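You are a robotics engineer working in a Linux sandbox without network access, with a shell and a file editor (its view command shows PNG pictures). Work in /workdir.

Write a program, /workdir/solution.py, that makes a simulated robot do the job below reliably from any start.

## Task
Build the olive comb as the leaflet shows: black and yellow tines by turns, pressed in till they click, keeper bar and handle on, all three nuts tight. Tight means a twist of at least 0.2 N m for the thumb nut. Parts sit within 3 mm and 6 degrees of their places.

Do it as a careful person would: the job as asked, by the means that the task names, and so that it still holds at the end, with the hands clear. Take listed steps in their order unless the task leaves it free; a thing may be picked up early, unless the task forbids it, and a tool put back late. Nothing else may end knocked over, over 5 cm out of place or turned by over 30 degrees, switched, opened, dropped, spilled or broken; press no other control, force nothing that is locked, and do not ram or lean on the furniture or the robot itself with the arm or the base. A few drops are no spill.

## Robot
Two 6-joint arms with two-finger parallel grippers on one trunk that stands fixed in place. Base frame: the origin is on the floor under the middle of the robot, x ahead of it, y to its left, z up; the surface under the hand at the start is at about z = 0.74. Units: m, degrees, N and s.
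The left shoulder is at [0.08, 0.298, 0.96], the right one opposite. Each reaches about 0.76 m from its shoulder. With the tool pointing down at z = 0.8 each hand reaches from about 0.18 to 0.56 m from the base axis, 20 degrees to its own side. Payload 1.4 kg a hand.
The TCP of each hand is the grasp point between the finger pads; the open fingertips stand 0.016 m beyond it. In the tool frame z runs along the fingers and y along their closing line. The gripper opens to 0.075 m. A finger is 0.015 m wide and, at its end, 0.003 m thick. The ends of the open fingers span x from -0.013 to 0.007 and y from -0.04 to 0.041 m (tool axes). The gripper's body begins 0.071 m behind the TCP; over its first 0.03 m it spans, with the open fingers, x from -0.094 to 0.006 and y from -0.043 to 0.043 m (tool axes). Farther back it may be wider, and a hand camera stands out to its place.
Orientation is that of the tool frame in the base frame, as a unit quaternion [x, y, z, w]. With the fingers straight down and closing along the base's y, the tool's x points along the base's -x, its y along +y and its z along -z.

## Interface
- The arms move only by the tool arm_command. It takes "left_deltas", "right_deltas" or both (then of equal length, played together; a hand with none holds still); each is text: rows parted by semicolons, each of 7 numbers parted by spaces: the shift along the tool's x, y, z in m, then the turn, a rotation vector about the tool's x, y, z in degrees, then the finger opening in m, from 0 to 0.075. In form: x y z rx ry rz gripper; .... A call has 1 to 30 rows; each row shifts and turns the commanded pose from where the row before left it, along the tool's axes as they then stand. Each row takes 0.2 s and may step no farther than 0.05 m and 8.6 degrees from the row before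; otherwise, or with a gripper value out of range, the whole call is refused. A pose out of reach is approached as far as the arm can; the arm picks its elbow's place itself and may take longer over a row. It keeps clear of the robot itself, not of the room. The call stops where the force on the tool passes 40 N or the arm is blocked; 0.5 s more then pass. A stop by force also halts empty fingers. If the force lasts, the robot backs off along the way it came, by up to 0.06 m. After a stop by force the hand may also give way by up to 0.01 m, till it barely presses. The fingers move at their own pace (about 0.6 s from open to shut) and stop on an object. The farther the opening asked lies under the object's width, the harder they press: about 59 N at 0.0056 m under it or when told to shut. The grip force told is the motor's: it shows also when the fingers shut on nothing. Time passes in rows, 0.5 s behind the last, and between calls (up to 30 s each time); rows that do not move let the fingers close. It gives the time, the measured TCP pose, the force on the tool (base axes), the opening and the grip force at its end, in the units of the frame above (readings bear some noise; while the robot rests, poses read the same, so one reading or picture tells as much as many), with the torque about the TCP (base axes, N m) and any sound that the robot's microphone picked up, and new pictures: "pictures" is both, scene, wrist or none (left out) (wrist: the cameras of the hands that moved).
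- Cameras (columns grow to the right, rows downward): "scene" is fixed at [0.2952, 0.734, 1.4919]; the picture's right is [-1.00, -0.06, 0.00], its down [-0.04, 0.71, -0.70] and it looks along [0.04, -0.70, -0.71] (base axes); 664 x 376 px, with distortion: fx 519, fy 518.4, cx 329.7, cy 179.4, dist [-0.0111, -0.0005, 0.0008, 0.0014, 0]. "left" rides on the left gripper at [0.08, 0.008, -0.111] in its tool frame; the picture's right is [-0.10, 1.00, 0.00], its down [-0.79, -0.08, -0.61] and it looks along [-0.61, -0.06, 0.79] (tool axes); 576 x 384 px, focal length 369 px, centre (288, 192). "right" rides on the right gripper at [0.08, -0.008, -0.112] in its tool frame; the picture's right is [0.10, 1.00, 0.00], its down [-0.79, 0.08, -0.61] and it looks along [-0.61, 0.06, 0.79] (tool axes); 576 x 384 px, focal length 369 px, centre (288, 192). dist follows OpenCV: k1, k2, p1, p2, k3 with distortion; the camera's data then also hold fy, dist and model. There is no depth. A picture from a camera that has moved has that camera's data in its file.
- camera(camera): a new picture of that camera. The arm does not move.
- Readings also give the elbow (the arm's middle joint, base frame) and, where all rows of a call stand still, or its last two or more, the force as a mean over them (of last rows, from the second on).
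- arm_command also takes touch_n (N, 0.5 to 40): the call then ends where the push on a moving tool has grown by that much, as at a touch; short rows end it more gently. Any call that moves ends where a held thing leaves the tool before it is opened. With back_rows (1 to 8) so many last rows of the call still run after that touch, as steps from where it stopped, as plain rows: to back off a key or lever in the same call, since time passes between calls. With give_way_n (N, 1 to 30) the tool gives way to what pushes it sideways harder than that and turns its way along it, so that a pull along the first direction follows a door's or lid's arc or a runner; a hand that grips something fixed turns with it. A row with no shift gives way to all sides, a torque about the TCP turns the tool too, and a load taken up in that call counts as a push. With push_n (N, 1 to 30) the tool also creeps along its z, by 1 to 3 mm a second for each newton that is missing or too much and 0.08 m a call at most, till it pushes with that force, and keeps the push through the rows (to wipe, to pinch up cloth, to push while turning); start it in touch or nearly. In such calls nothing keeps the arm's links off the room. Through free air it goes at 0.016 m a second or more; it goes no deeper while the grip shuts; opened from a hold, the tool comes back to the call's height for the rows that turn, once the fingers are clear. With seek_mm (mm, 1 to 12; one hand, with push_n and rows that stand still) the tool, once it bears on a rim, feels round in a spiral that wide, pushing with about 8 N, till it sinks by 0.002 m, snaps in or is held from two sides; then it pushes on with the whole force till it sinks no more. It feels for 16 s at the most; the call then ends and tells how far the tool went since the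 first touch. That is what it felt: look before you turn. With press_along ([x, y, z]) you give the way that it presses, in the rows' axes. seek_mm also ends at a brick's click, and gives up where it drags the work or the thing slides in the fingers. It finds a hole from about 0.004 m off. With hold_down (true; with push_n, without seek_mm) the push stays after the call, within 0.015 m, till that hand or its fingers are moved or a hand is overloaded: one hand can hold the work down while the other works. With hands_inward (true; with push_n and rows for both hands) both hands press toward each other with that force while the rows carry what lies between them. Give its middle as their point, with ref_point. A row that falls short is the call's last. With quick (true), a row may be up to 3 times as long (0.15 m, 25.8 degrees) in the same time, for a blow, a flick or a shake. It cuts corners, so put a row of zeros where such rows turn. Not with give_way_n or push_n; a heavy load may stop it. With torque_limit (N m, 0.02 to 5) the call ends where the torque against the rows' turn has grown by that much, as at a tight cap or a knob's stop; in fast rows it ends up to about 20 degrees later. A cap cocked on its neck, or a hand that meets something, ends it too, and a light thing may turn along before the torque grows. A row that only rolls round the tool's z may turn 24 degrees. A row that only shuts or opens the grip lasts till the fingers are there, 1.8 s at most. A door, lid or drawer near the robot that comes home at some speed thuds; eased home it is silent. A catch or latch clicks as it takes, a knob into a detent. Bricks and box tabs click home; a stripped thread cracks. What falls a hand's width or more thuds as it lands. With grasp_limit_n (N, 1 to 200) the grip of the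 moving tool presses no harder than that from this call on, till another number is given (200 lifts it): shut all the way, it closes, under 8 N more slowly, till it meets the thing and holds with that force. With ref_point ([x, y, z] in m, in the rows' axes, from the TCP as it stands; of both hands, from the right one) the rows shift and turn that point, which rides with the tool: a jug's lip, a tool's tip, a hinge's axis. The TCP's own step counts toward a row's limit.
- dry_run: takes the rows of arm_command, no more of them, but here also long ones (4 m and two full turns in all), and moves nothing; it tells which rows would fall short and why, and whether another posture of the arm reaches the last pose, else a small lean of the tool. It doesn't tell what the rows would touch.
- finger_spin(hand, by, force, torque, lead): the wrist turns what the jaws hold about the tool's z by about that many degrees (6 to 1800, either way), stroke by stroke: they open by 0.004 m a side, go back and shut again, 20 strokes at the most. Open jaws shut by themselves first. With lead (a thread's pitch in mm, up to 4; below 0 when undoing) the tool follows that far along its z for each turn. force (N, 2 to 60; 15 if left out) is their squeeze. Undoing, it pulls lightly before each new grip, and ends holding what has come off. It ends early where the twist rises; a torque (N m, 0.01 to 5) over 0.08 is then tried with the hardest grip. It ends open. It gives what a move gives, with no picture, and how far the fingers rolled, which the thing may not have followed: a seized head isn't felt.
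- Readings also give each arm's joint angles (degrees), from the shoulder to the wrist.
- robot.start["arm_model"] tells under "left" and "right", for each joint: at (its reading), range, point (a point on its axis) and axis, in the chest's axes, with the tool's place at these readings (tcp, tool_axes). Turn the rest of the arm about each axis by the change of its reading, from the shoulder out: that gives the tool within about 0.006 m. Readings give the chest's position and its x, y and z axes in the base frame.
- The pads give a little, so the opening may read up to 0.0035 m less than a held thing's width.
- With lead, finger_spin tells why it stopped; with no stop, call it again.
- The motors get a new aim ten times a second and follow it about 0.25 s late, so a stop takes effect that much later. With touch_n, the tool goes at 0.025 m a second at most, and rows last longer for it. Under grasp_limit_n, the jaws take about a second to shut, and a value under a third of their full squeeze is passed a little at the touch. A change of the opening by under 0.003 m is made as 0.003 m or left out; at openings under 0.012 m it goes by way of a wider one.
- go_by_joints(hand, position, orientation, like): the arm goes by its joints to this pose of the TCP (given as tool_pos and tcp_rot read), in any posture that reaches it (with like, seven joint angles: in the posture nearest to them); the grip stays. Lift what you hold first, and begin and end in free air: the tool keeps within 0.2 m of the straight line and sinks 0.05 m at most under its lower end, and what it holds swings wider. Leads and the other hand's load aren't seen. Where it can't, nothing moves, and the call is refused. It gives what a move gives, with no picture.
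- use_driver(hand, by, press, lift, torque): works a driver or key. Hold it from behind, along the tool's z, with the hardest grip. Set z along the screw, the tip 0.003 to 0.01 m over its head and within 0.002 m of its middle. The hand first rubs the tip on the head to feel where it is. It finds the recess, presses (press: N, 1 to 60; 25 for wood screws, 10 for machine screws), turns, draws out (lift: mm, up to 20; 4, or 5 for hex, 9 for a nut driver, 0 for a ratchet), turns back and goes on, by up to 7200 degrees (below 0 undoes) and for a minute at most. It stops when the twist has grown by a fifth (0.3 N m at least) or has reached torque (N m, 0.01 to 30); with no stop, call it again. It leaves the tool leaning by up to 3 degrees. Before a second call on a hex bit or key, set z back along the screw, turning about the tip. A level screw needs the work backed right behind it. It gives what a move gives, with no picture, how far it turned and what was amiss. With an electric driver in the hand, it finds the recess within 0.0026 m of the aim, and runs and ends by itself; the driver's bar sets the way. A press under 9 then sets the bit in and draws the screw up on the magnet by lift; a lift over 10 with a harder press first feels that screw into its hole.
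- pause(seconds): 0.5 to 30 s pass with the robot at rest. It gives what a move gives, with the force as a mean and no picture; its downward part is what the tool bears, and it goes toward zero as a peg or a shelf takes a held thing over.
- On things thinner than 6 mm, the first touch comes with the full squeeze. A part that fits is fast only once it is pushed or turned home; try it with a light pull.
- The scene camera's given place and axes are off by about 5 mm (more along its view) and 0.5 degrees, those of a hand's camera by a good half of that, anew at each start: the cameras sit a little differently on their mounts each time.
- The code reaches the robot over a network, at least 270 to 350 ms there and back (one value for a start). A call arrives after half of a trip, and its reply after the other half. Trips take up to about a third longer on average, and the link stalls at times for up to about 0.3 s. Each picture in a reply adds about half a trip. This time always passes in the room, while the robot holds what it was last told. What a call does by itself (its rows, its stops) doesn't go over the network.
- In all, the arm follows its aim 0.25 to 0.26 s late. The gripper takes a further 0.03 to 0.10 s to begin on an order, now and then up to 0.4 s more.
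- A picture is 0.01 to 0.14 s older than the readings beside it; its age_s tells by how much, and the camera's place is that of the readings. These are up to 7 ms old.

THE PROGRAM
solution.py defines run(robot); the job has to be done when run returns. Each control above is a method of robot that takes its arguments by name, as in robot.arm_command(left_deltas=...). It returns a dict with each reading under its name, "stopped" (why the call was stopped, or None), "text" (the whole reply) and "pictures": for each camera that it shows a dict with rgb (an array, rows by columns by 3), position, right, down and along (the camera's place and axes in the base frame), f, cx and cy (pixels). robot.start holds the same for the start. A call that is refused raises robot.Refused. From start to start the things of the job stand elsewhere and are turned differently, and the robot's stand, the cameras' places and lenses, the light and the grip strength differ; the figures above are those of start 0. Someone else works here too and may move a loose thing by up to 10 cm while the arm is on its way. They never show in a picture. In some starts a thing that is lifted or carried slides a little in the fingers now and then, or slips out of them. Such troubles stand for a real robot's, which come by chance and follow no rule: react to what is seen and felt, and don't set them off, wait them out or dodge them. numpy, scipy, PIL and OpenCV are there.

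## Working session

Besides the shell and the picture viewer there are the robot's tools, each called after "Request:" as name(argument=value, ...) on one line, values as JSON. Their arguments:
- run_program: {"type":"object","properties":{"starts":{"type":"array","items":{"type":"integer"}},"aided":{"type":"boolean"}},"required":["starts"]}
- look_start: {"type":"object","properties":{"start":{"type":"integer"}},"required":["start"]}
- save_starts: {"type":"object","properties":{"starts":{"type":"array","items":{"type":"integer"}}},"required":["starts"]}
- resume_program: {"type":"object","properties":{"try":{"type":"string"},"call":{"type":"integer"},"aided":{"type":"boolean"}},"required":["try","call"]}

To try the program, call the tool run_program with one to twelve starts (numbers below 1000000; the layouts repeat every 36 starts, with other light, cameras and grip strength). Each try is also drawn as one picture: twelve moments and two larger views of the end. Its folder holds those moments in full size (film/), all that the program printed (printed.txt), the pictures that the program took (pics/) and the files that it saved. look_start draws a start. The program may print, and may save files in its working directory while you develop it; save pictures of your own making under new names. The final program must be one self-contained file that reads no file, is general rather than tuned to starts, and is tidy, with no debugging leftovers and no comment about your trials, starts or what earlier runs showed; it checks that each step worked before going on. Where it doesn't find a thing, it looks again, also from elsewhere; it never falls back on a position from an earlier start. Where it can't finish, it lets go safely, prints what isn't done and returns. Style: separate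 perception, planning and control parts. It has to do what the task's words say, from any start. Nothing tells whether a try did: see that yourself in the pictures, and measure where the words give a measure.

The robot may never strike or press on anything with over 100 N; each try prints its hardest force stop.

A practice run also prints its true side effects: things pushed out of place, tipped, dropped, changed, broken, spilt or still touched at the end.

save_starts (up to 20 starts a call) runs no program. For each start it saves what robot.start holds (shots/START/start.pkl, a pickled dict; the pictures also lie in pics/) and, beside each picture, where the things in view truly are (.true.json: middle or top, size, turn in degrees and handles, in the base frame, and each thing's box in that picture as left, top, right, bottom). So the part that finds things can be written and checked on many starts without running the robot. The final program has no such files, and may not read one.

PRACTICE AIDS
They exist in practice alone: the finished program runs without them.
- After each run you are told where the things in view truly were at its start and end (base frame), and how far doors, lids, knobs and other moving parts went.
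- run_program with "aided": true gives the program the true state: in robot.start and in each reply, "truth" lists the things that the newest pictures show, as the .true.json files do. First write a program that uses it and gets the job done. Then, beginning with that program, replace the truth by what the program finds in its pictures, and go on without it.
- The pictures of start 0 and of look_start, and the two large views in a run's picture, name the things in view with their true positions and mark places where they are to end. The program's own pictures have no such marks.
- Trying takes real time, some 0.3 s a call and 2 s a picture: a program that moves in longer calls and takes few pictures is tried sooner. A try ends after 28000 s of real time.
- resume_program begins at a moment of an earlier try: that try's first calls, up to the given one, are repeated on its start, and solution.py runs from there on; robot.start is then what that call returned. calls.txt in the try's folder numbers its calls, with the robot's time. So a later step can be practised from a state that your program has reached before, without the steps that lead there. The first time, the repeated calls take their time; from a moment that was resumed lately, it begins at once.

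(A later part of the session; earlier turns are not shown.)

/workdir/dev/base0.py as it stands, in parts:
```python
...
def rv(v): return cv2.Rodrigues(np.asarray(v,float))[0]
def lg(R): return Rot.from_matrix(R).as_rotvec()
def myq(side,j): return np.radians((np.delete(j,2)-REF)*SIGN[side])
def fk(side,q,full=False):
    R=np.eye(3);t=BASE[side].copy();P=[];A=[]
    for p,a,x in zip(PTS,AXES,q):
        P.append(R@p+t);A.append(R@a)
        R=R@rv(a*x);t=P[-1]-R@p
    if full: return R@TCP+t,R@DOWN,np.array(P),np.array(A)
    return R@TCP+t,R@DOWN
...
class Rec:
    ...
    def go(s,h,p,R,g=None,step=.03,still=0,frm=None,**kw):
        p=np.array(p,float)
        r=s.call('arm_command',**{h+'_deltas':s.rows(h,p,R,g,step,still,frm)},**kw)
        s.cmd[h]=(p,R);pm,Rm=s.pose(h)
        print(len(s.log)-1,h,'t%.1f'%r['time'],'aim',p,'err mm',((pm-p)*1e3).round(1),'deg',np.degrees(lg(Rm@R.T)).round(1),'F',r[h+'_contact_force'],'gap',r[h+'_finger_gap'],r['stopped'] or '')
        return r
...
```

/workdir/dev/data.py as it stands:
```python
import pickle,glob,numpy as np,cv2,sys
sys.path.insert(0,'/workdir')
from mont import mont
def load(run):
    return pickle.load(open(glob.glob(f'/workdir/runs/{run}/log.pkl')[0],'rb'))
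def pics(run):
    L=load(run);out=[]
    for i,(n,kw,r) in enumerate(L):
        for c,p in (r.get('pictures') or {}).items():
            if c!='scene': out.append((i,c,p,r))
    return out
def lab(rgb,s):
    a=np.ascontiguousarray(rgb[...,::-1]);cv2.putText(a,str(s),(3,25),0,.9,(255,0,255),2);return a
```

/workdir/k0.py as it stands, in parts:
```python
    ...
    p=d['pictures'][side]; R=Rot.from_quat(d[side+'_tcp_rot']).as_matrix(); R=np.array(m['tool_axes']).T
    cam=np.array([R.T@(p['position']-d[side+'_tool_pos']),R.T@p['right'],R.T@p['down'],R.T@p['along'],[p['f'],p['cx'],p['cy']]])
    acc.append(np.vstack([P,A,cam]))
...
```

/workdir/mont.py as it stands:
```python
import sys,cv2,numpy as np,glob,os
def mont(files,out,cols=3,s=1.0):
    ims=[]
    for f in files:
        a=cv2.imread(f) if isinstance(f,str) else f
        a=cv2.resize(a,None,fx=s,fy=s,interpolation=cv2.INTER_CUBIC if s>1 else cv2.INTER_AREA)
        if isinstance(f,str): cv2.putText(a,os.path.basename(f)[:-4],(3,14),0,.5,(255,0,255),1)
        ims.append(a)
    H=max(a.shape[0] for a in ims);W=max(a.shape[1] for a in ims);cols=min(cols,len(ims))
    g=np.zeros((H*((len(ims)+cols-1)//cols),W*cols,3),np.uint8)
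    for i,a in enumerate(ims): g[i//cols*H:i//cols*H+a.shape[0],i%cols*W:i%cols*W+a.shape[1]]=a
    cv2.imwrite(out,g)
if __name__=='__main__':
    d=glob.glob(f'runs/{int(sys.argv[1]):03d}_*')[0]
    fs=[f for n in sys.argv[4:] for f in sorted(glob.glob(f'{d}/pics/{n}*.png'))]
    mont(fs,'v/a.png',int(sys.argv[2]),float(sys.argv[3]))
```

View /workdir/v/a.png

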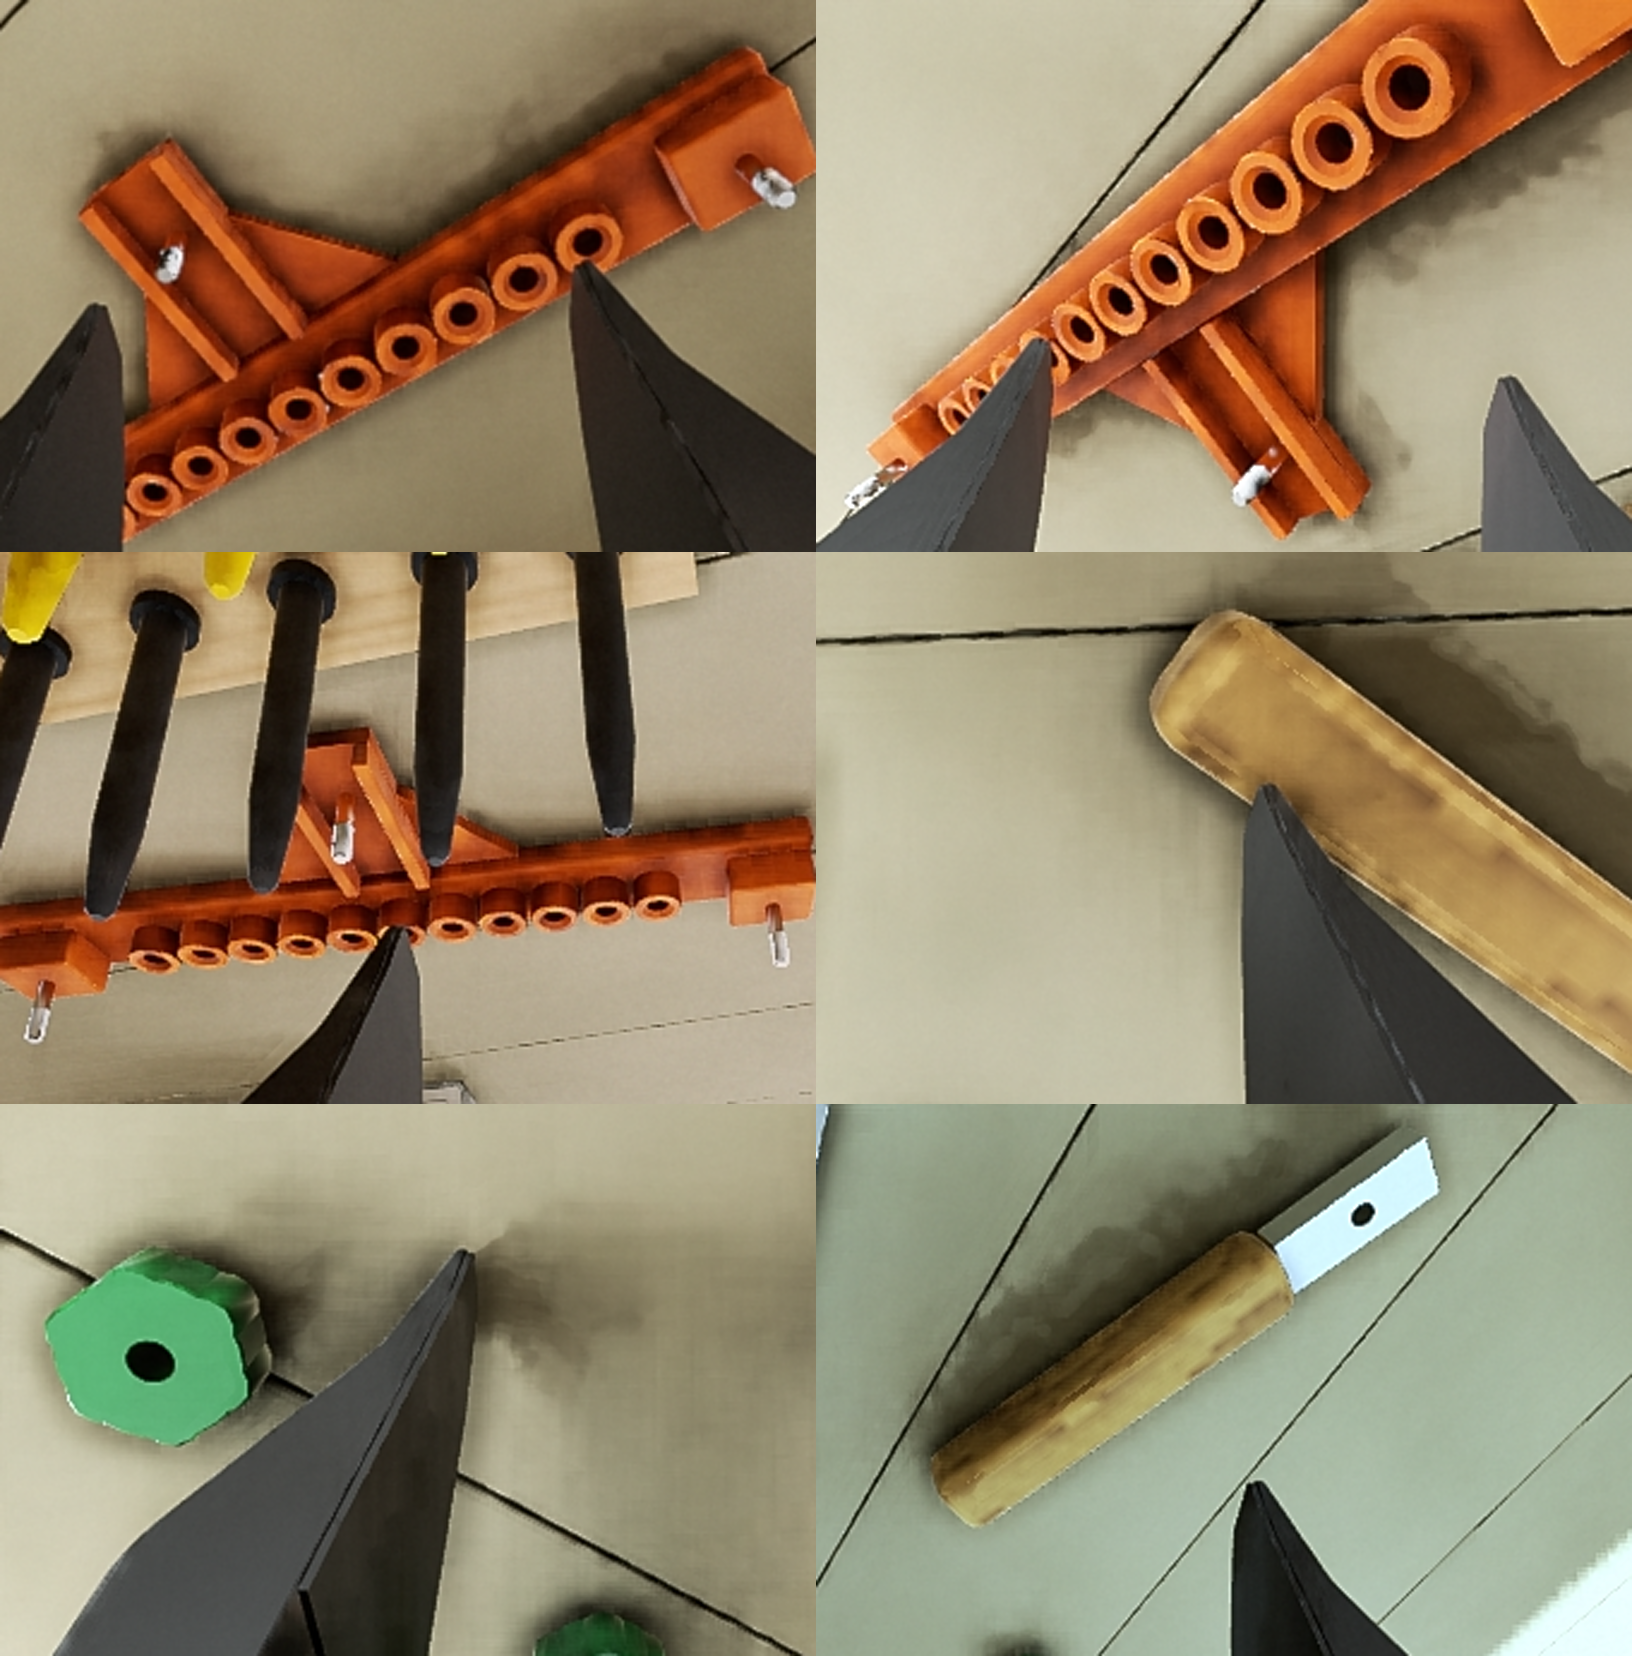

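```bash
cd /workdir/dev; cat > fit0.py <<'E'
import numpy as np,cv2
from scipy.spatial import ConvexHull
from scipy.ndimage import gaussian_filter1d
from base0 import *
MM=1e-3
KINDS=['orange','green','yellow','black','metal','wood','hole','any']
class Solid:
    def __init__(s,lo,hi,kind,caps=(1,1)):
        lo=np.array(lo,float)*MM;hi=np.array(hi,float)*MM;n=len(lo);i=np.arange(n);j=(i+1)%n
        s.mid=(lo.mean(0)+hi.mean(0))/2;s.kind=kind
        N=np.vstack([np.cross(hi[j]-lo,hi-lo[j]),np.cross(lo,lo[j]).sum(0),np.cross(hi,hi[j]).sum(0)])
        C=np.vstack([(lo+lo[j]+hi+hi[j])/4,lo.mean(0),hi.mean(0)])
        N*=(np.sign(((C-s.mid)*N).sum(1))/np.linalg.norm(N,axis=1))[:,None]
        s.N=N;s.d=(N*C).sum(1);s.V=np.vstack([lo,hi])
        s.a=np.vstack([lo,lo,hi]);s.b=np.vstack([hi,lo[j],hi[j]])
        s.n1=N[np.r_[i,i,i]];s.n2=N[np.r_[(i-1)%n,[n]*n,[n+1]*n]]
        s.use=np.r_[[1]*n,[caps[0]]*n,[caps[1]]*n].astype(bool)
def prism(xy,z0,z1,kind,**k): return Solid([(*p,z0) for p in xy],[(*p,z1) for p in xy],kind,**k)
def box(x0,x1,y0,y1,z0,z1,kind,**k): return prism([(x0,y0),(x1,y0),(x1,y1),(x0,y1)],z0,z1,kind,**k)
def circle(x,y,z,r,n=16):
    a=np.arange(n)*2*np.pi/n;r=r*np.sqrt(2*np.pi/n/np.sin(2*np.pi/n))
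    return np.c_[x+r*np.cos(a),y+r*np.sin(a),np.full(n,z)]
def cone(x,y,z0,z1,r0,r1,kind,**k): return Solid(circle(x,y,z0,r0),circle(x,y,z1,r1),kind,**k)
class Model:
    def __init__(s,solids,loops=()):
        s.solids=solids
        A=[x.a[x.use] for x in solids];B=[x.b[x.use] for x in solids];N1=[x.n1[x.use] for x in solids];N2=[x.n2[x.use] for x in solids]
        M=[np.tile(x.mid,(x.use.sum(),1)) for x in solids];K=[[KINDS.index(x.kind) if x.kind else -1]*x.use.sum() for x in solids]
        s.ns=sum(len(a) for a in A)
        for P,kind in loops:
            P=np.array(P,float)*MM;n=len(P);A.append(P);B.append(np.roll(P,-1,0));N1.append(np.tile([0,0,1.],(n,1)));N2.append(-N1[-1]);M.append(np.tile(P.mean(0),(n,1)));K.append([KINDS.index(kind)]*n)
        s.a,s.b,s.n1,s.n2,s.mid,s.kind=[np.concatenate(x) for x in (A,B,N1,N2,M,K)]
        s.N=np.vstack([x.N for x in solids]);s.d=np.concatenate([x.d for x in solids]);s.first=np.cumsum([0]+[len(x.d) for x in solids[:-1]])
        s.skind=np.array([KINDS.index(x.kind) if x.kind else -1 for x in solids])
    def cast(s,eye,P):
        den=(P-eye)@s.N.T;den[np.abs(den)<1e-12]=1e-12;t=(s.d-s.N@eye)/den
        t0=np.maximum.reduceat(np.where(den<0,t,0),s.first,1);t1=np.minimum.reduceat(np.where(den>0,t,9),s.first,1)
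        t0[t0>=t1]=np.inf;k=t0.argmin(1)
        return t0[np.arange(len(P)),k],s.skind[k]
    def outline(s,eye,f,gap=4):
        v=eye-s.a;f1=(v*s.n1).sum(1)>0;f2=(v*s.n2).sum(1)>0
        ok=(f1!=f2)&(s.kind>=0);ok[s.ns:]&=f1[s.ns:]
        e=np.flatnonzero(ok);L=np.linalg.norm(np.cross(v[e],s.b[e]-s.a[e]),axis=1)/np.linalg.norm(v[e],axis=1)/np.linalg.norm(eye-s.b[e],axis=1)*f
        c=np.r_[0,np.cumsum(L)];u=np.arange(gap/2,c[-1],gap);i=np.searchsorted(c,u)-1;t=(u-c[i])/L[i];e=e[i]
        P=s.a[e]+t[:,None]*(s.b[e]-s.a[e]);out=np.cross(s.b[e]-s.a[e],P-eye);out/=np.linalg.norm(out,axis=1)[:,None]
        out*=np.sign(((P-s.mid[e])*out).sum(1))[:,None];D=np.linalg.norm(P-eye,axis=1);px=(D/f)[:,None]
        keep=np.ones(len(P),bool);loop=e>=s.ns
        for k in (.3,3):
            h,kd=s.cast(eye,P+out*px*k)
            keep&=np.where(loop,(1-h)*D<.002+k*px[:,0]*3,np.isinf(h)|((kd!=s.kind[e])&(kd>=0)&((1-h)*D<.001+k*px[:,0])))
        return e[keep],t[keep],P[keep],out[keep]
class Pic:
    def __init__(s,p):
        s.rgb=p['rgb'];s.f=p['f'];s.c=np.array([p['cx'],p['cy']])-.5
        s.R=np.array([p['right'],p['down'],p['along']]).T;u,_,vt=np.linalg.svd(s.R);s.R=u@vt;s.t=np.array(p['position'],float)
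        s.R0,s.t0=s.R.copy(),s.t.copy()
        a=cv2.GaussianBlur(s.rgb.astype(np.float32),(0,0),.6);q=a[::4,::4].reshape(-1,3);m=q.max(1)
        ok=(m>80)&(m<245)&(q.min(1)>.55*m)&(q[:,1]>q[:,2]);tab=np.median(q[ok],0);s.tab=tab
        s.col=a/tab;r,g,b=np.moveaxis(s.col,2,0);S=r+g+b+.15
        s.maps=np.dstack([np.clip(((r-g)/S-.08)/.2,0,1),np.clip(((g-r)/S-.03)/.14,0,1),np.clip(((g-b)/S-.14)/.16,0,1)*np.clip((.2-(r-g)/S)/.08,0,1),
            np.clip((.75-s.col.max(2))/.45,0,1),np.clip(b/2,0,1),np.clip(((r-b)/S-.02)/.12,0,1)*np.clip((.22-(r-g)/S)/.08,0,1),1-np.clip(s.col.max(2)/1.3,0,1),S/3]).astype(np.float32)
        s.hide=np.zeros(a.shape[:2],np.uint8)
    def proj(s,P):
        q=(P-s.t)@s.R;return q[...,:2]/np.maximum(q[...,2:],1e-3)*s.f+s.c
    def seen(s,u,m=3):
        H,W=s.hide.shape;ok=(u[:,0]>m)&(u[:,0]<W-1-m)&(u[:,1]>m)&(u[:,1]<H-1-m)
        ok[ok]=s.hide[u[ok,1].round().astype(int),u[ok,0].round().astype(int)]==0;return ok
def samp(im,U): return cv2.remap(im,U[...,0].astype(np.float32),U[...,1].astype(np.float32),cv2.INTER_LINEAR,borderMode=cv2.BORDER_REPLICATE)
def match(pic,model,R,t,reach,gap=4):
    e,tt,P,out=model.outline(R.T@(pic.t-t),pic.f,gap);W=P@R.T+t;u=pic.proj(W);ok=pic.seen(u)
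    e,tt,W,u,out=e[ok],tt[ok],W[ok],u[ok],out[ok]
    if len(e)<3: return None
    n=(out@R.T@pic.R)[:,:2];n/=np.linalg.norm(n,axis=1)[:,None]
    s=np.arange(-reach-2,reach+2.01,.5);U=u[:,None]+n[:,None]*s[None,:,None];kd=model.kind[e];G=np.zeros(U.shape[:2])
    for k in np.unique(kd): G[kd==k]=samp(np.ascontiguousarray(pic.maps[...,k]),U[kd==k])
    G=-gaussian_filter1d(G,2,axis=1,order=1,mode='nearest')*7;G[kd==7]=abs(G[kd==7])
    G[samp(pic.hide,U)>0]=0
    peak=(G>=np.roll(G,1,1))&(G>np.roll(G,-1,1))&(abs(s)<=reach)
    sc=G*peak/(1+(s/reach)**2);j=sc.argmax(1);st=(G*peak)[np.arange(len(j)),j];d=s[j]
    z=np.arange(-2.5,2.51,.25);C=samp(pic.col,u[:,None]+n[:,None]*(d[:,None]+z)[...,None]);dc=C[:,:3].mean(1)-C[:,-3:].mean(1)
    g=np.clip(-np.diff((C*dc[:,None]).sum(2),axis=1),0,None)**2;d=d+(g*(z[1:]-.125)).sum(1)/(g.sum(1)+1e-12)
    ok=st>.15
    return dict(e=e[ok],t=tt[ok],u=(u+n*d[:,None])[ok],n=n[ok],d=d[ok],all=len(e),u0=u)
def smask(pic,model,R,t,kinds,shape=None,off=0,sc=1):
    m=np.zeros(shape or pic.hide.shape,np.uint8)
    for x in model.solids:
        if kinds is None or x.kind in kinds:
            W=x.V@R.T+t
            if ((W-pic.t)@pic.R[:,2]).min()<.02: continue
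            cv2.fillConvexPoly(m,cv2.convexHull(((pic.proj(W)*sc+off)*16).astype(np.int32)),1,shift=4)
    return m
def coarse(pic,objs,rng=60):
    sc=.5;pad=int(rng*sc);H,W=pic.hide.shape;H//=2;W//=2;best=None;R0=pic.R.copy()
    vis=cv2.resize(1-pic.hide.astype(np.float32),(W,H))
    for a in np.radians([-6,-3,0,3,6]):
        pic.R=R0@rv([0,0,a]);tot=0
        for k in range(4):
            m=sum(smask(pic,m,R,t,[KINDS[k]],(H+2*pad,W+2*pad),pad,sc) for m,R,t in objs)>0
            if m.any(): tot=tot+cv2.matchTemplate(m.astype(np.float32),(cv2.resize(pic.maps[...,k],(W,H))-.4)*vis,cv2.TM_CCORR)
        m=sum(smask(pic,m,R,t,[None],(H+2*pad,W+2*pad),pad,sc) for m,R,t in objs)>0
        r,g,b=np.moveaxis(pic.col,2,0)
        tot=tot+cv2.matchTemplate(m.astype(np.float32),(cv2.resize((((b-r)/(r+g+b+.1)>.04)&(b>1)).astype(np.float32),(W,H))-.3)*vis,cv2.TM_CCORR)
        _,v,_,loc=cv2.minMaxLoc(tot)
        if best is None or v>best[0]: best=(v,pic.R,(np.array(loc)-pad)/sc)
    d=best[2]/pic.f;pic.R=best[1]@rv([-d[1]*.9,d[0]*.9,0])
def jac(pic,W,n):
    q=(W-pic.t)@pic.R;g=np.c_[n,-(n*q[:,:2]).sum(1)/q[:,2]]*(pic.f/q[:,2:]);return g@pic.R.T
def fitcam(pic,objs,reaches=(14,10,6,4,3,2),sp=.02,sr=.1):
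    for reach in reaches:
        Ms=[(m,R,t,match(pic,m,R,t,reach)) for m,R,t in objs];Ms=[x for x in Ms if x[3]]
        if not Ms: return None
        W=np.vstack([(m.a[M['e']]+M['t'][:,None]*(m.b-m.a)[M['e']])@R.T+t for m,R,t,M in Ms]);u=np.vstack([x[3]['u'] for x in Ms]);n=np.vstack([x[3]['n'] for x in Ms])
        for it in range(4):
            r=((pic.proj(W)-u)*n).sum(1);g=jac(pic,W,n);J=-np.c_[g,np.cross(W-pic.t,g)];w=1/(1+(r/(reach/4))**2)**2/(reach/2)**2
            L=np.diag([1/sp**2]*3+[1/sr**2]*3);x=np.r_[pic.t-pic.t0,lg(pic.R@pic.R0.T)];H=J.T@(J*w[:,None])
            dx=-np.linalg.solve(H+L,J.T@(w*r)+L@x);pic.t=pic.t+dx[:3];pic.R=rv(dx[3:])@pic.R
    pic.H=H
    return (abs(r)<1).sum(),sum(x[3]['all'] for x in Ms),np.sqrt(np.mean(r[abs(r)<1]**2))
def draw(pic,objs,s=2):
    a=cv2.resize(np.ascontiguousarray(pic.rgb[...,::-1]),None,fx=s,fy=s,interpolation=cv2.INTER_CUBIC)
    for m,R,t in objs:
        e,tt,P,out=m.outline(R.T@(pic.t-t),pic.f,2);u=pic.proj(P@R.T+t)
        for x,y in ((u[pic.seen(u)]+.5)*s).astype(int): a[y,x]=(255,255,0);a[y-1:y+1,x-1:x+1]=(255,255,0)
    return a
def fingermask(pic):
    m=((pic.col.max(2)<.62)&(pic.maps[...,0]<.3)).astype(np.uint8);return m
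E
python3 -c "
from data import *
P=pics('005_start25')
A=[p['rgb'][...,::-1][110:,:] for i,c,p,r in P if i in (106,131,132,134)]
mont(A,'../v/a.png',2,1.5)
"
```

```text
(no output)
```

View /workdir/v/a.png

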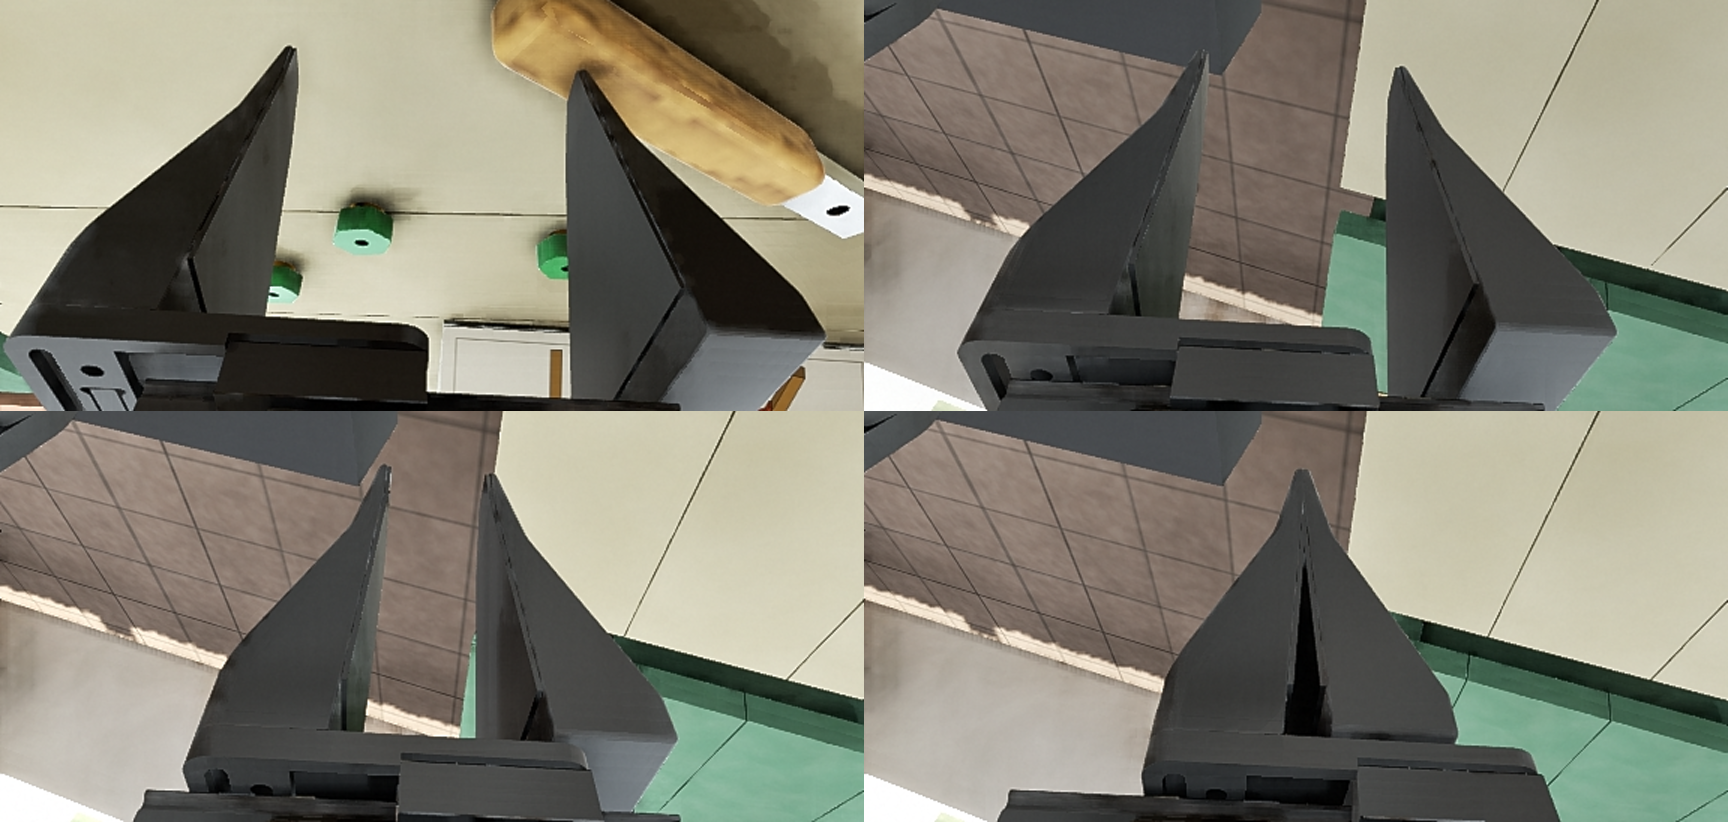

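```bash
cd /workdir/dev; cat > fing.py <<'E'
from data import *
from fit0 import *
from scipy.optimize import least_squares
def orth(R): u,_,v=np.linalg.svd(R);return u@v
MOUNT={'left':(np.array([.0795,.0081,-.1113]),orth(np.array([[-.0974,.9953,.0002],[-.7872,-.0769,-.6119],[-.6089,-.0598,.791]]).T)),
'right':(np.array([.0809,-.0071,-.1123]),orth(np.array([[.0976,.9952,.0001],[-.7872,.0773,-.6119],[-.609,.0596,.791]]).T))}
def pr(P,t,R): q=(P-t)@R;return q[...,:2]/q[...,2:]*368.6+[287.5,191.5]
if __name__=='__main__':
    t,R=MOUNT['right']
    for name,obs in dict(tip=[(-1,75,193.3,140),(1,75,388.7,156.7),(-1,25,256.7,146),(1,25,326.7,152)],knee=[(-1,75,160,180),(1,75,424,202),(-1,25,233.3,189.3),(1,25,352,196)],
      sh=[(-1,75,46.7,275.3),(1,75,535.3,305.3),(-1,25,150,279.3),(1,25,444.7,302.7)],ik=[(-1,75,198,166.7),(1,75,378,182),(-1,50,229.5,170),(1,50,349.5,180)],base=[(1,75,550,333),(1,50,502,331),(1,25,452,328.7)],base2=[(-1,75,4,337),(-1,50,63,341),(-1,25,122,347)],
      slide=[(-1,75,285,328),(-1,50,337,330),(-1,25,390,333)]).items():
        f=lambda x:np.concatenate([pr(np.array([x[0],s*(g/2+x[1]),x[2]])*MM,t,R)-[u,v] for s,g,u,v in obs])
        r=least_squares(f,[0,0,0]);print(name,r.x.round(1),r.fun.round(1))
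    # stability of the given mount within a run
    for run in ['005_start0','005_start2']:
      for h in MOUNT:
        X=[]
        for i,c,p,r in pics(run):
            if c==h:
                tp,Rt=fk(h,myq(h,r[h+'_joint angles']));Rq=Rot.from_quat(r[h+'_tcp_rot']).as_matrix();Rc=np.array([p['right'],p['down'],p['along']]).T
                X.append(np.r_[(tp-r[h+'_tool_pos'])*1e3,np.degrees(lg(Rt.T@Rq)),(Rq.T@(p['position']-r[h+'_tool_pos'])-MOUNT[h][0])*1e3,np.degrees(lg(Rq.T@Rc@MOUNT[h][1].T))])
        print(run,h,np.mean(X,0).round(2),np.std(X,0).round(2))
E
python3 fing.py
```

```text
tip [10.5 -0.4  5.2] [-6.8 -0.2 -2.3  0.  -1.4 -0.3 -6.2 -0.8]
knee [ 10.5   5.1 -20.8] [-9.9  0.8 -3.7 -0.2 -1.4 -2.2 -8.6 -0.2]
sh [ 12.2  19.5 -59.7] [-17.7  -1.2  -6.3  -0.4  -4.3   2.  -18.5  -4.1]
ik [ 7.3 -5.  -7.1] [-5.   0.3  0.6 -0.1  0.1 -0.1 -5.7 -0.9]
base [  4.1  28.2 -61.7] [ 0.2  0.7 -0.4 -0.1  0.2 -0.6]
base2 [  1.4  23.4 -68.7] [-0.3  1.6  0.4  0.7 -0.1 -2.3]
slide [  3.6 -37.3 -63.7] [-0.3 -0.6  0.6  0.4 -0.3  0.2]
005_start0 left [ 0.02 -0.04  0.06 -0.   -0.01  0.   -0.05 -0.06 -0.06  0.    0.   -0.  ] [0.19 0.22 0.23 0.05 0.06 0.07 0.14 0.17 0.17 0.05 0.04 0.05]
005_start0 right [ 0.06  0.01  0.06 -0.    0.01  0.   -0.06 -0.02 -0.04  0.    0.01  0.  ] [0.22 0.2  0.2  0.07 0.06 0.06 0.18 0.2  0.17 0.06 0.05 0.05]
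005_start2 left [ 0.   -0.01 -0.   -0.    0.    0.03 -0.05 -0.05 -0.02 -0.01 -0.06 -0.04] [0.21 0.21 0.26 0.06 0.05 0.05 0.14 0.2  0.17 0.07 0.05 0.03]
005_start2 right [ 0.    0.04  0.03 -0.01 -0.    0.02 -0.03 -0.05  0.01 -0.   -0.05 -0.05] [0.18 0.24 0.23 0.05 0.05 0.05 0.21 0.14 0.17 0.06 0.05 0.04]
```

```bash
cd /workdir/dev; cat > fing2.py <<'E'
from fing import *
from scipy.sparse import lil_matrix
V0=np.array([[5,22,-55],[4,7,-14],[3,2.3,15],[3,-.3,15],[-3,-2,3],[-35,0,-60.]])
t,R=MOUNT['right']
obs={0:[(-1,75,46.7,275.3),(1,75,535.3,305.3),(-1,25,150,279.3),(1,25,444.7,302.7)],1:[(-1,75,160,180),(1,75,424,202),(-1,25,233.3,189.3),(1,25,352,196)],
2:[(-1,75,190.3,140),(1,75,391.7,156.7),(-1,25,253.7,146),(1,25,329.7,152)],3:[(-1,75,197.3,141),(1,75,385.7,156.7),(-1,25,259.7,146),(1,25,323.7,152)],4:[(-1,75,198,166.7),(1,75,378,182),(-1,50,229.5,170),(1,50,349.5,180)],5:[(1,75,380.5,332),(-1,75,178,320),(-1,50,211,321),(1,50,349.5,329)]}
f=lambda x:np.concatenate([pr(np.array([x[3*k],s*(g/2+x[3*k+1]),x[3*k+2]])*MM,t+x[-3:]*MM,R)-[u,v] for k in obs for s,g,u,v in obs[k]]+[x[-3:]/2])
r=least_squares(f,np.r_[V0.ravel(),0,0,0]);V=r.x[:-3].reshape(-1,3);print(V.round(1),r.x[-3:],abs(r.fun).max())
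items=[]
for i in range(36):
    d=pickle.load(open(f'../shots/{i}/start.pkl','rb'))
    for h in MOUNT: items.append(((i,h),d['pictures'][h],75))
for run in ['004_start0','005_start0','005_start2','005_start11','005_start25']:
    for i,c,p,r in pics(run):
        if r[c+'_finger_gap']<.07: items.append(((int(run[9:]),c),p,r[c+'_finger_gap']*1e3))
keys=sorted({k for k,_,_ in items});X={k:np.zeros(6) for k in keys}
seg=np.repeat(np.arange(5),[14,8,3,5,14]);tt=np.concatenate([np.linspace(.12,.88,n) if n>3 else np.linspace(.35,.65,n) for n in [14,8,3,5,14]])
def pts(V,x,h,g):
    t,R=MOUNT[h];U=[];N=[]
    for s in (1,-1):
        u=pr((V+[0,g/2,0])*[1,s,1]*MM,t+x[:3]*MM,rv(np.radians(x[3:]))@R);d=np.diff(u,axis=0)[seg];U.append(u[seg]+tt[:,None]*d);N.append(s*d[:,::-1]*[-1,1]/np.linalg.norm(d,axis=1)[:,None])
    return np.vstack(U),np.vstack(N)
grays=[cv2.GaussianBlur(p['rgb'].astype(np.float32).mean(2),(0,0),.7) for _,p,_ in items]
for (k,p,g),G in zip(items,grays):
    if g<70: continue
    best=(-1e9,)
    u,n=pts(V,X[k],k[1],g)
    for a in np.arange(-6,6.1,.75):
        for b in np.arange(-6,6.1,.75):
          for c in (-4,-2,0,2,4):
            x=np.r_[MOUNT[k[1]][1]@[a,b,c],0,0,0];u,n=pts(V,x,k[1],g);v=np.clip(samp(G,(u+3*n)[None])-samp(G,(u-3*n)[None]),-50,50).sum()
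            if v>best[0]: best=(v,x)
    X[k]=best[1]
for reach in (5,4,3,3):
    M=[]
    for (k,p,g),G in zip(items,grays):
        u,n=pts(V,X[k],k[1],g);s=np.arange(-reach,reach+.01,.25);D=np.diff(samp(G,u[:,None]+n[:,None]*s[:,None]),axis=1);w=np.clip(D-.5*D.max(1,keepdims=True),0,None)
        d=(w*(s[1:]-.125)).sum(1)/(w.sum(1)+1e-9);ok=(D.max(1)>3)&((g>20)|(np.tile(seg,2)<3))&(u[:,1]<312);M.append((u+n*d[:,None],n,ok))
    def res(V,X):
        return [((pts(V,X[k],k[1],g)[0]-u)*n).sum(1)*ok for (k,p,g),(u,n,ok) in zip(items,M)]
    for it in range(3):
        r0=np.concatenate(res(V,X));J=np.zeros((len(r0),18+6*len(keys)));own=np.repeat([keys.index(k) for k,_,_ in items],2*len(seg))
        for j in range(18): J[:,j]=(np.concatenate(res(V+np.eye(18)[j].reshape(6,3)*.01,X))-r0)/.01
        for j in range(6): J[np.arange(len(r0)),18+own*6+j]=(np.concatenate(res(V,{k:X[k]+np.eye(6)[j]*.01 for k in keys}))-r0)/.01
        w=1/(1+(r0/.7)**2)**2;L=np.r_[[1e-9]*18,np.tile([1/2**2]*3+[1/.25**2]*3,len(keys))];x=np.r_[np.zeros(18),np.concatenate([X[k] for k in keys])]
        dx=-np.linalg.solve(J.T@(J*w[:,None])+np.diag(L+.02),J.T@(w*r0)+L*x);V=V+dx[:18].reshape(6,3)
        for i,k in enumerate(keys): X[k]=X[k]+dx[18+6*i:24+6*i]
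    print(reach,np.median(abs(r0[r0!=0])),np.mean(abs(r0)>1))
print(V.round(2));A=np.array([X[k] for k in keys]);print(A[::2].mean(0),A[1::2].mean(0),A.std(0),abs(A).max(0))
pickle.dump((V,X),open('fing.pkl','wb'))
E
time python3 fing2.py
```

```text
[[  6.   23.9 -55. ]
 [  3.1   8.4 -11.3]
 [  2.9   3.6  17.9]
 [  2.6   1.1  18.3]
 [-10.8   1.5  18.8]
 [-48.4   2.2 -30.4]] [ 0.     -3.0193  0.    ] 3.8975167617277293
5 0.24021086969468713 0.1368946474086661
4 0.1738968121091178 0.10694562446898896
3 0.1570688218219785 0.07752761257434154
3 0.15424339860749198 0.07306711979609176
[[  6.61  30.97 -69.57]
 [  6.08   7.47 -11.91]
 [  6.2    2.55  15.32]
 [  4.77   0.26  15.9 ]
 [ -7.64  -0.37  12.4 ]
 [-47.34   1.99 -32.43]]
[ 0.5443  0.0984 -0.5138 -0.0097  0.0041  0.0198] [-0.5442 -0.9755  0.5141 -0.0027 -0.004   0.0471] [2.5132 1.6712 2.7945 0.1288 0.1095 0.1117] [7.8125 4.116  5.6344 0.2808 0.2686 0.259 ]
real	0m22.491s
user	0m23.609s
sys	0m0.584s
```

```bash
cd /workdir/dev; cat > models0.py <<'E'
from fing import *
import json
PAR=dict(bw=16,bh=16,sr=9,sh=26,cr=6.2,hr=4.2,hz=23,pitch=20,kx0=126,kx1=156,kw=13,kh=30,sx=141,st=53,sd=3,ny=88,nw=14,nh=8,wi=10,wh=15,gx=50,gy=58,gh=6,hy=64,ht=36,hc=36,bl=160,
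 tr=5.5,tt=3,tl=18,cz=20,trc=8,rowy=24,rp=36,z1=104,z2=82,Bx=112,By=48,Bh=16,
 Kl=160,Kw=12,Kh=12,Kr=6.7,Ke=3.7,Kx=141,Kp=20,
 Hg=42,Hw=13,Hc=4,Tw=9.5,T0=8,T1=18,Hy=70,Hr=3.7,Hl=92,He=92,Hh=26,
 nr=12.7,n0=5,n1=17,nhr=2.8)
def head(p):
    globals().update(p);S=[box(-bl,bl,-bw,bw,0,bh,'orange'),box(-nw,nw,-ny,-bw,0,nh,'orange'),prism([(-gx,-bw),(gx,-bw),(nw,-gy),(-nw,-gy)],0,gh,'orange'),cone(0,-hy,nh,ht,sd,sd,None)];L=[]
    for s in (1,-1): S+=[box(s*kx0,s*kx1,-kw,kw,bh,kh,'orange'),cone(s*sx,0,kh,st,sd,sd,None),box(s*wi,s*nw,-ny,-bw,nh,wh,'orange')];L+=[([(s*kx0,-kw,kh),(s*kx1,-kw,kh),(s*kx1,kw,kh),(s*kx0,kw,kh)],'any'),([(s*wi,-ny,wh),(s*nw,-ny,wh),(s*nw,-bw-2,wh),(s*wi,-bw-2,wh)],'any'),(circle(s*sx,0,st,sd),'any')]
    L+=[(circle(0,-hy,ht,sd),'any')]
    for i in range(-5,6): S+=[cone(i*pitch,0,bh,sh,sr,sr,'orange')];L+=[(circle(i*pitch,0,sh,cr),'hole'),(circle(i*pitch,0,sh,sr),'any')]
    return Model(S,L)
def tine(x,y,top,k): return [cone(x,y,Bh,cz,trc,trc,k),cone(x,y,cz,top-tl,tr,tr,k),cone(x,y,top-tl,top,tr,tt,k)]
def rack(p):
    globals().update(p);S=[box(-Bx,Bx,-By,By,0,Bh,None)]
    for i in range(6): S+=tine((i-2.5)*rp,rowy,z1,'black')
    for i in range(5): S+=tine((i-2)*rp,-rowy,z2,'yellow')
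    return Model(S,[([(-Bx,-By,Bh),(Bx,-By,Bh),(Bx,By,Bh),(-Bx,By,Bh)],'any')])
def bar(p):
    globals().update(p)
    return Model([box(-Kl,Kl,-Kw,Kw,0,Kh,None)],[([(-Kl,-Kw,Kh),(Kl,-Kw,Kh),(Kl,Kw,Kh),(-Kl,Kw,Kh)],'metal')]+[(circle(i*Kp,0,Kh,Kr),'hole') for i in range(-5,6)]+[(circle(s*Kx,0,Kh,Ke),'hole') for s in (1,-1)])
def handle(p):
    globals().update(p);o=[(-Hw+Hc,0),(Hw-Hc,0),(Hw,Hc),(Hw,Hh-Hc),(Hw-Hc,Hh),(-Hw+Hc,Hh),(-Hw,Hh-Hc),(-Hw,Hc)]
    return Model([Solid([(x,-He,z) for x,z in o],[(x,Hg,z) for x,z in o],'wood'),box(-Tw,Tw,Hg,Hl,T0,T1,None)],[([(-Tw,Hg-9,T1),(Tw,Hg-9,T1),(Tw,Hl,T1),(-Tw,Hl,T1)],'metal'),(circle(0,Hy,T1,Hr),'hole')])
def nut(p):
    globals().update(p);return Model([cone(0,0,n0,n1,nr,nr,'green')],[(circle(0,0,n1,nhr),'hole')])
MK=dict(head=head,rack=rack,bar=bar,handle=handle,nut=nut)
FV,FX=pickle.load(open('/workdir/dev/fing.pkl','rb'))
def hide(pic,start,h,gap):
    t,R=MOUNT[h];x=FX[(start,h)];V=np.vstack([[6,32,-75],FV,[-50,2,-70]]);m=pic.hide
    for s in (1,-1): cv2.fillPoly(m,[pr((V+[0,gap*500,0])*[1,s,1]*MM,t+x[:3]*MM,R).astype(np.int32)],1)
    m[305:]=1;pic.hide=cv2.dilate(m,np.ones((9,9)))
def truth(L):
    T={}
    for n,kw,r in L:
        for t in r.get('truth',[]): T[(t['name'],tuple(t['centre']))]=t
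    T=list(T.values());O=[]
    for t in T:
        k={'comb head':'head','keeper bar':'bar','comb handle':'handle','thumb nut':'nut'}.get(t['name']);a=np.radians(t['yaw']);c=np.array(t['centre'][:2])
        if k=='head': c=c+.036*np.array([-np.sin(a),np.cos(a)])
        if k and not any(o[0]==k and np.linalg.norm(o[1][:2]-c)<.02 for o in O): O.append([k,np.r_[c,a]])
    a=np.array([t['centre'][:2] for t in T if t['name']=='long tine']);b=np.array([t['centre'][:2] for t in T if t['name']=='short tine'])
    d=np.linalg.svd(np.vstack([a-a.mean(0),b-b.mean(0)]))[2][0];d*=-np.sign(d[1]);O.append(['rack',np.r_[(a.mean(0)+b.mean(0))/2,np.arctan2(d[1],d[0])]])
    return O
def place(x): return rv([0,0,x[2]]),np.array([x[0],x[1],.74])
E
cat > ba0.py <<'E'
from models0 import *
M={k:f(PAR) for k,f in MK.items()};out=[];ims=[]
for run in ['005_start0','005_start2','005_start11','005_start25']:
    O=truth(load(run));objs=[(M[k],*place(x)) for k,x in O]
    for i,c,p,r in pics(run):
        if i>127: continue
        pic=Pic(p);hide(pic,int(run[9:]),c,r[c+'_finger_gap'])
        coarse(pic,objs);q=fitcam(pic,objs)
        out.append((run,i,c,pic.t,pic.R,q))
        if run[9:]=='0' and i in (20,44,64,91): ims.append(draw(pic,objs)[:560])
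pickle.dump(out,open('ba0.pkl','wb'));mont(ims,'../v/a.png',2,.75)
print([round(q[0]/q[1],2) for *_,q in out if q])
E
time python3 ba0.py | sed 's/np.float64//g'
```

```text
[(0.63), (0.55), (0.72), (0.87), (0.68), (0.55), (0.61), (0.75), (0.21), (0.53), (0.51), (0.57), (0.32), (0.45), (0.48), (0.52), (0.41), (0.49), (0.46), (0.5), (0.5), (0.5), (0.52), (0.69), (0.67), (0.58), (0.62), (0.69), (0.66), (0.59), (0.64), (0.63), (0.7), (0.64), (0.63), (0.5), (0.6), (0.57), (0.57), (0.5), (0.43), (0.88), (0.79), (0.58), (0.55), (0.14), (0.7), (0.58), (0.55), (0.31), (0.27), (0.44), (0.38), (0.6), (0.32), (0.59), (0.56), (0.48), (0.82), (0.48), (0.58), (0.53), (0.55), (0.82), (0.76), (0.5), (0.48), (0.62), (0.37), (0.46), (0.43), (0.59), (0.39), (0.54), (0.38), (0.25), (0.38), (0.53), (0.12), (0.66), (0.6), (0.26), (0.7), (0.57), (0.43), (0.47), (0.46), (0.49), (0.3), (0.41), (0.32), (0.38), (0.54), (0.51), (0.52), (0.54), (0.56), (0.99), (0.98), (0.62), (0.91), (0.44), (0.42), (0.43), (0.4), (0.47), (0.46), (0.39), (0.43), (0.65), (0.56), (0.57), (0.53), (0.55), (0.57), (0.56), (0.57), (0.53), (0.51), (0.52), (0.62), (0.65), (0.36), (0.92), (0.58), (0.58), (1.0), (0.89), (0.53), (0.49), (0.57), (0.62), (0.46), (0.48), (0.51), (0.5), (0.47), (0.52), (0.17), (0.61), (0.18), (0.44), (0.36), (0.21), (0.36), (0.53), (0.41), (0.39), (0.47), (0.67), (0.6), (0.59), (0.54), (0.66), (0.68), (0.66), (0.66), (0.65), (0.58), (0.56), (0.53), (0.49), (0.78), (0.68), (0.71), (0.51), (0.49), (0.6), (0.71)]
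real	0m43.594s
user	1m21.527s
sys	0m0.306s
```

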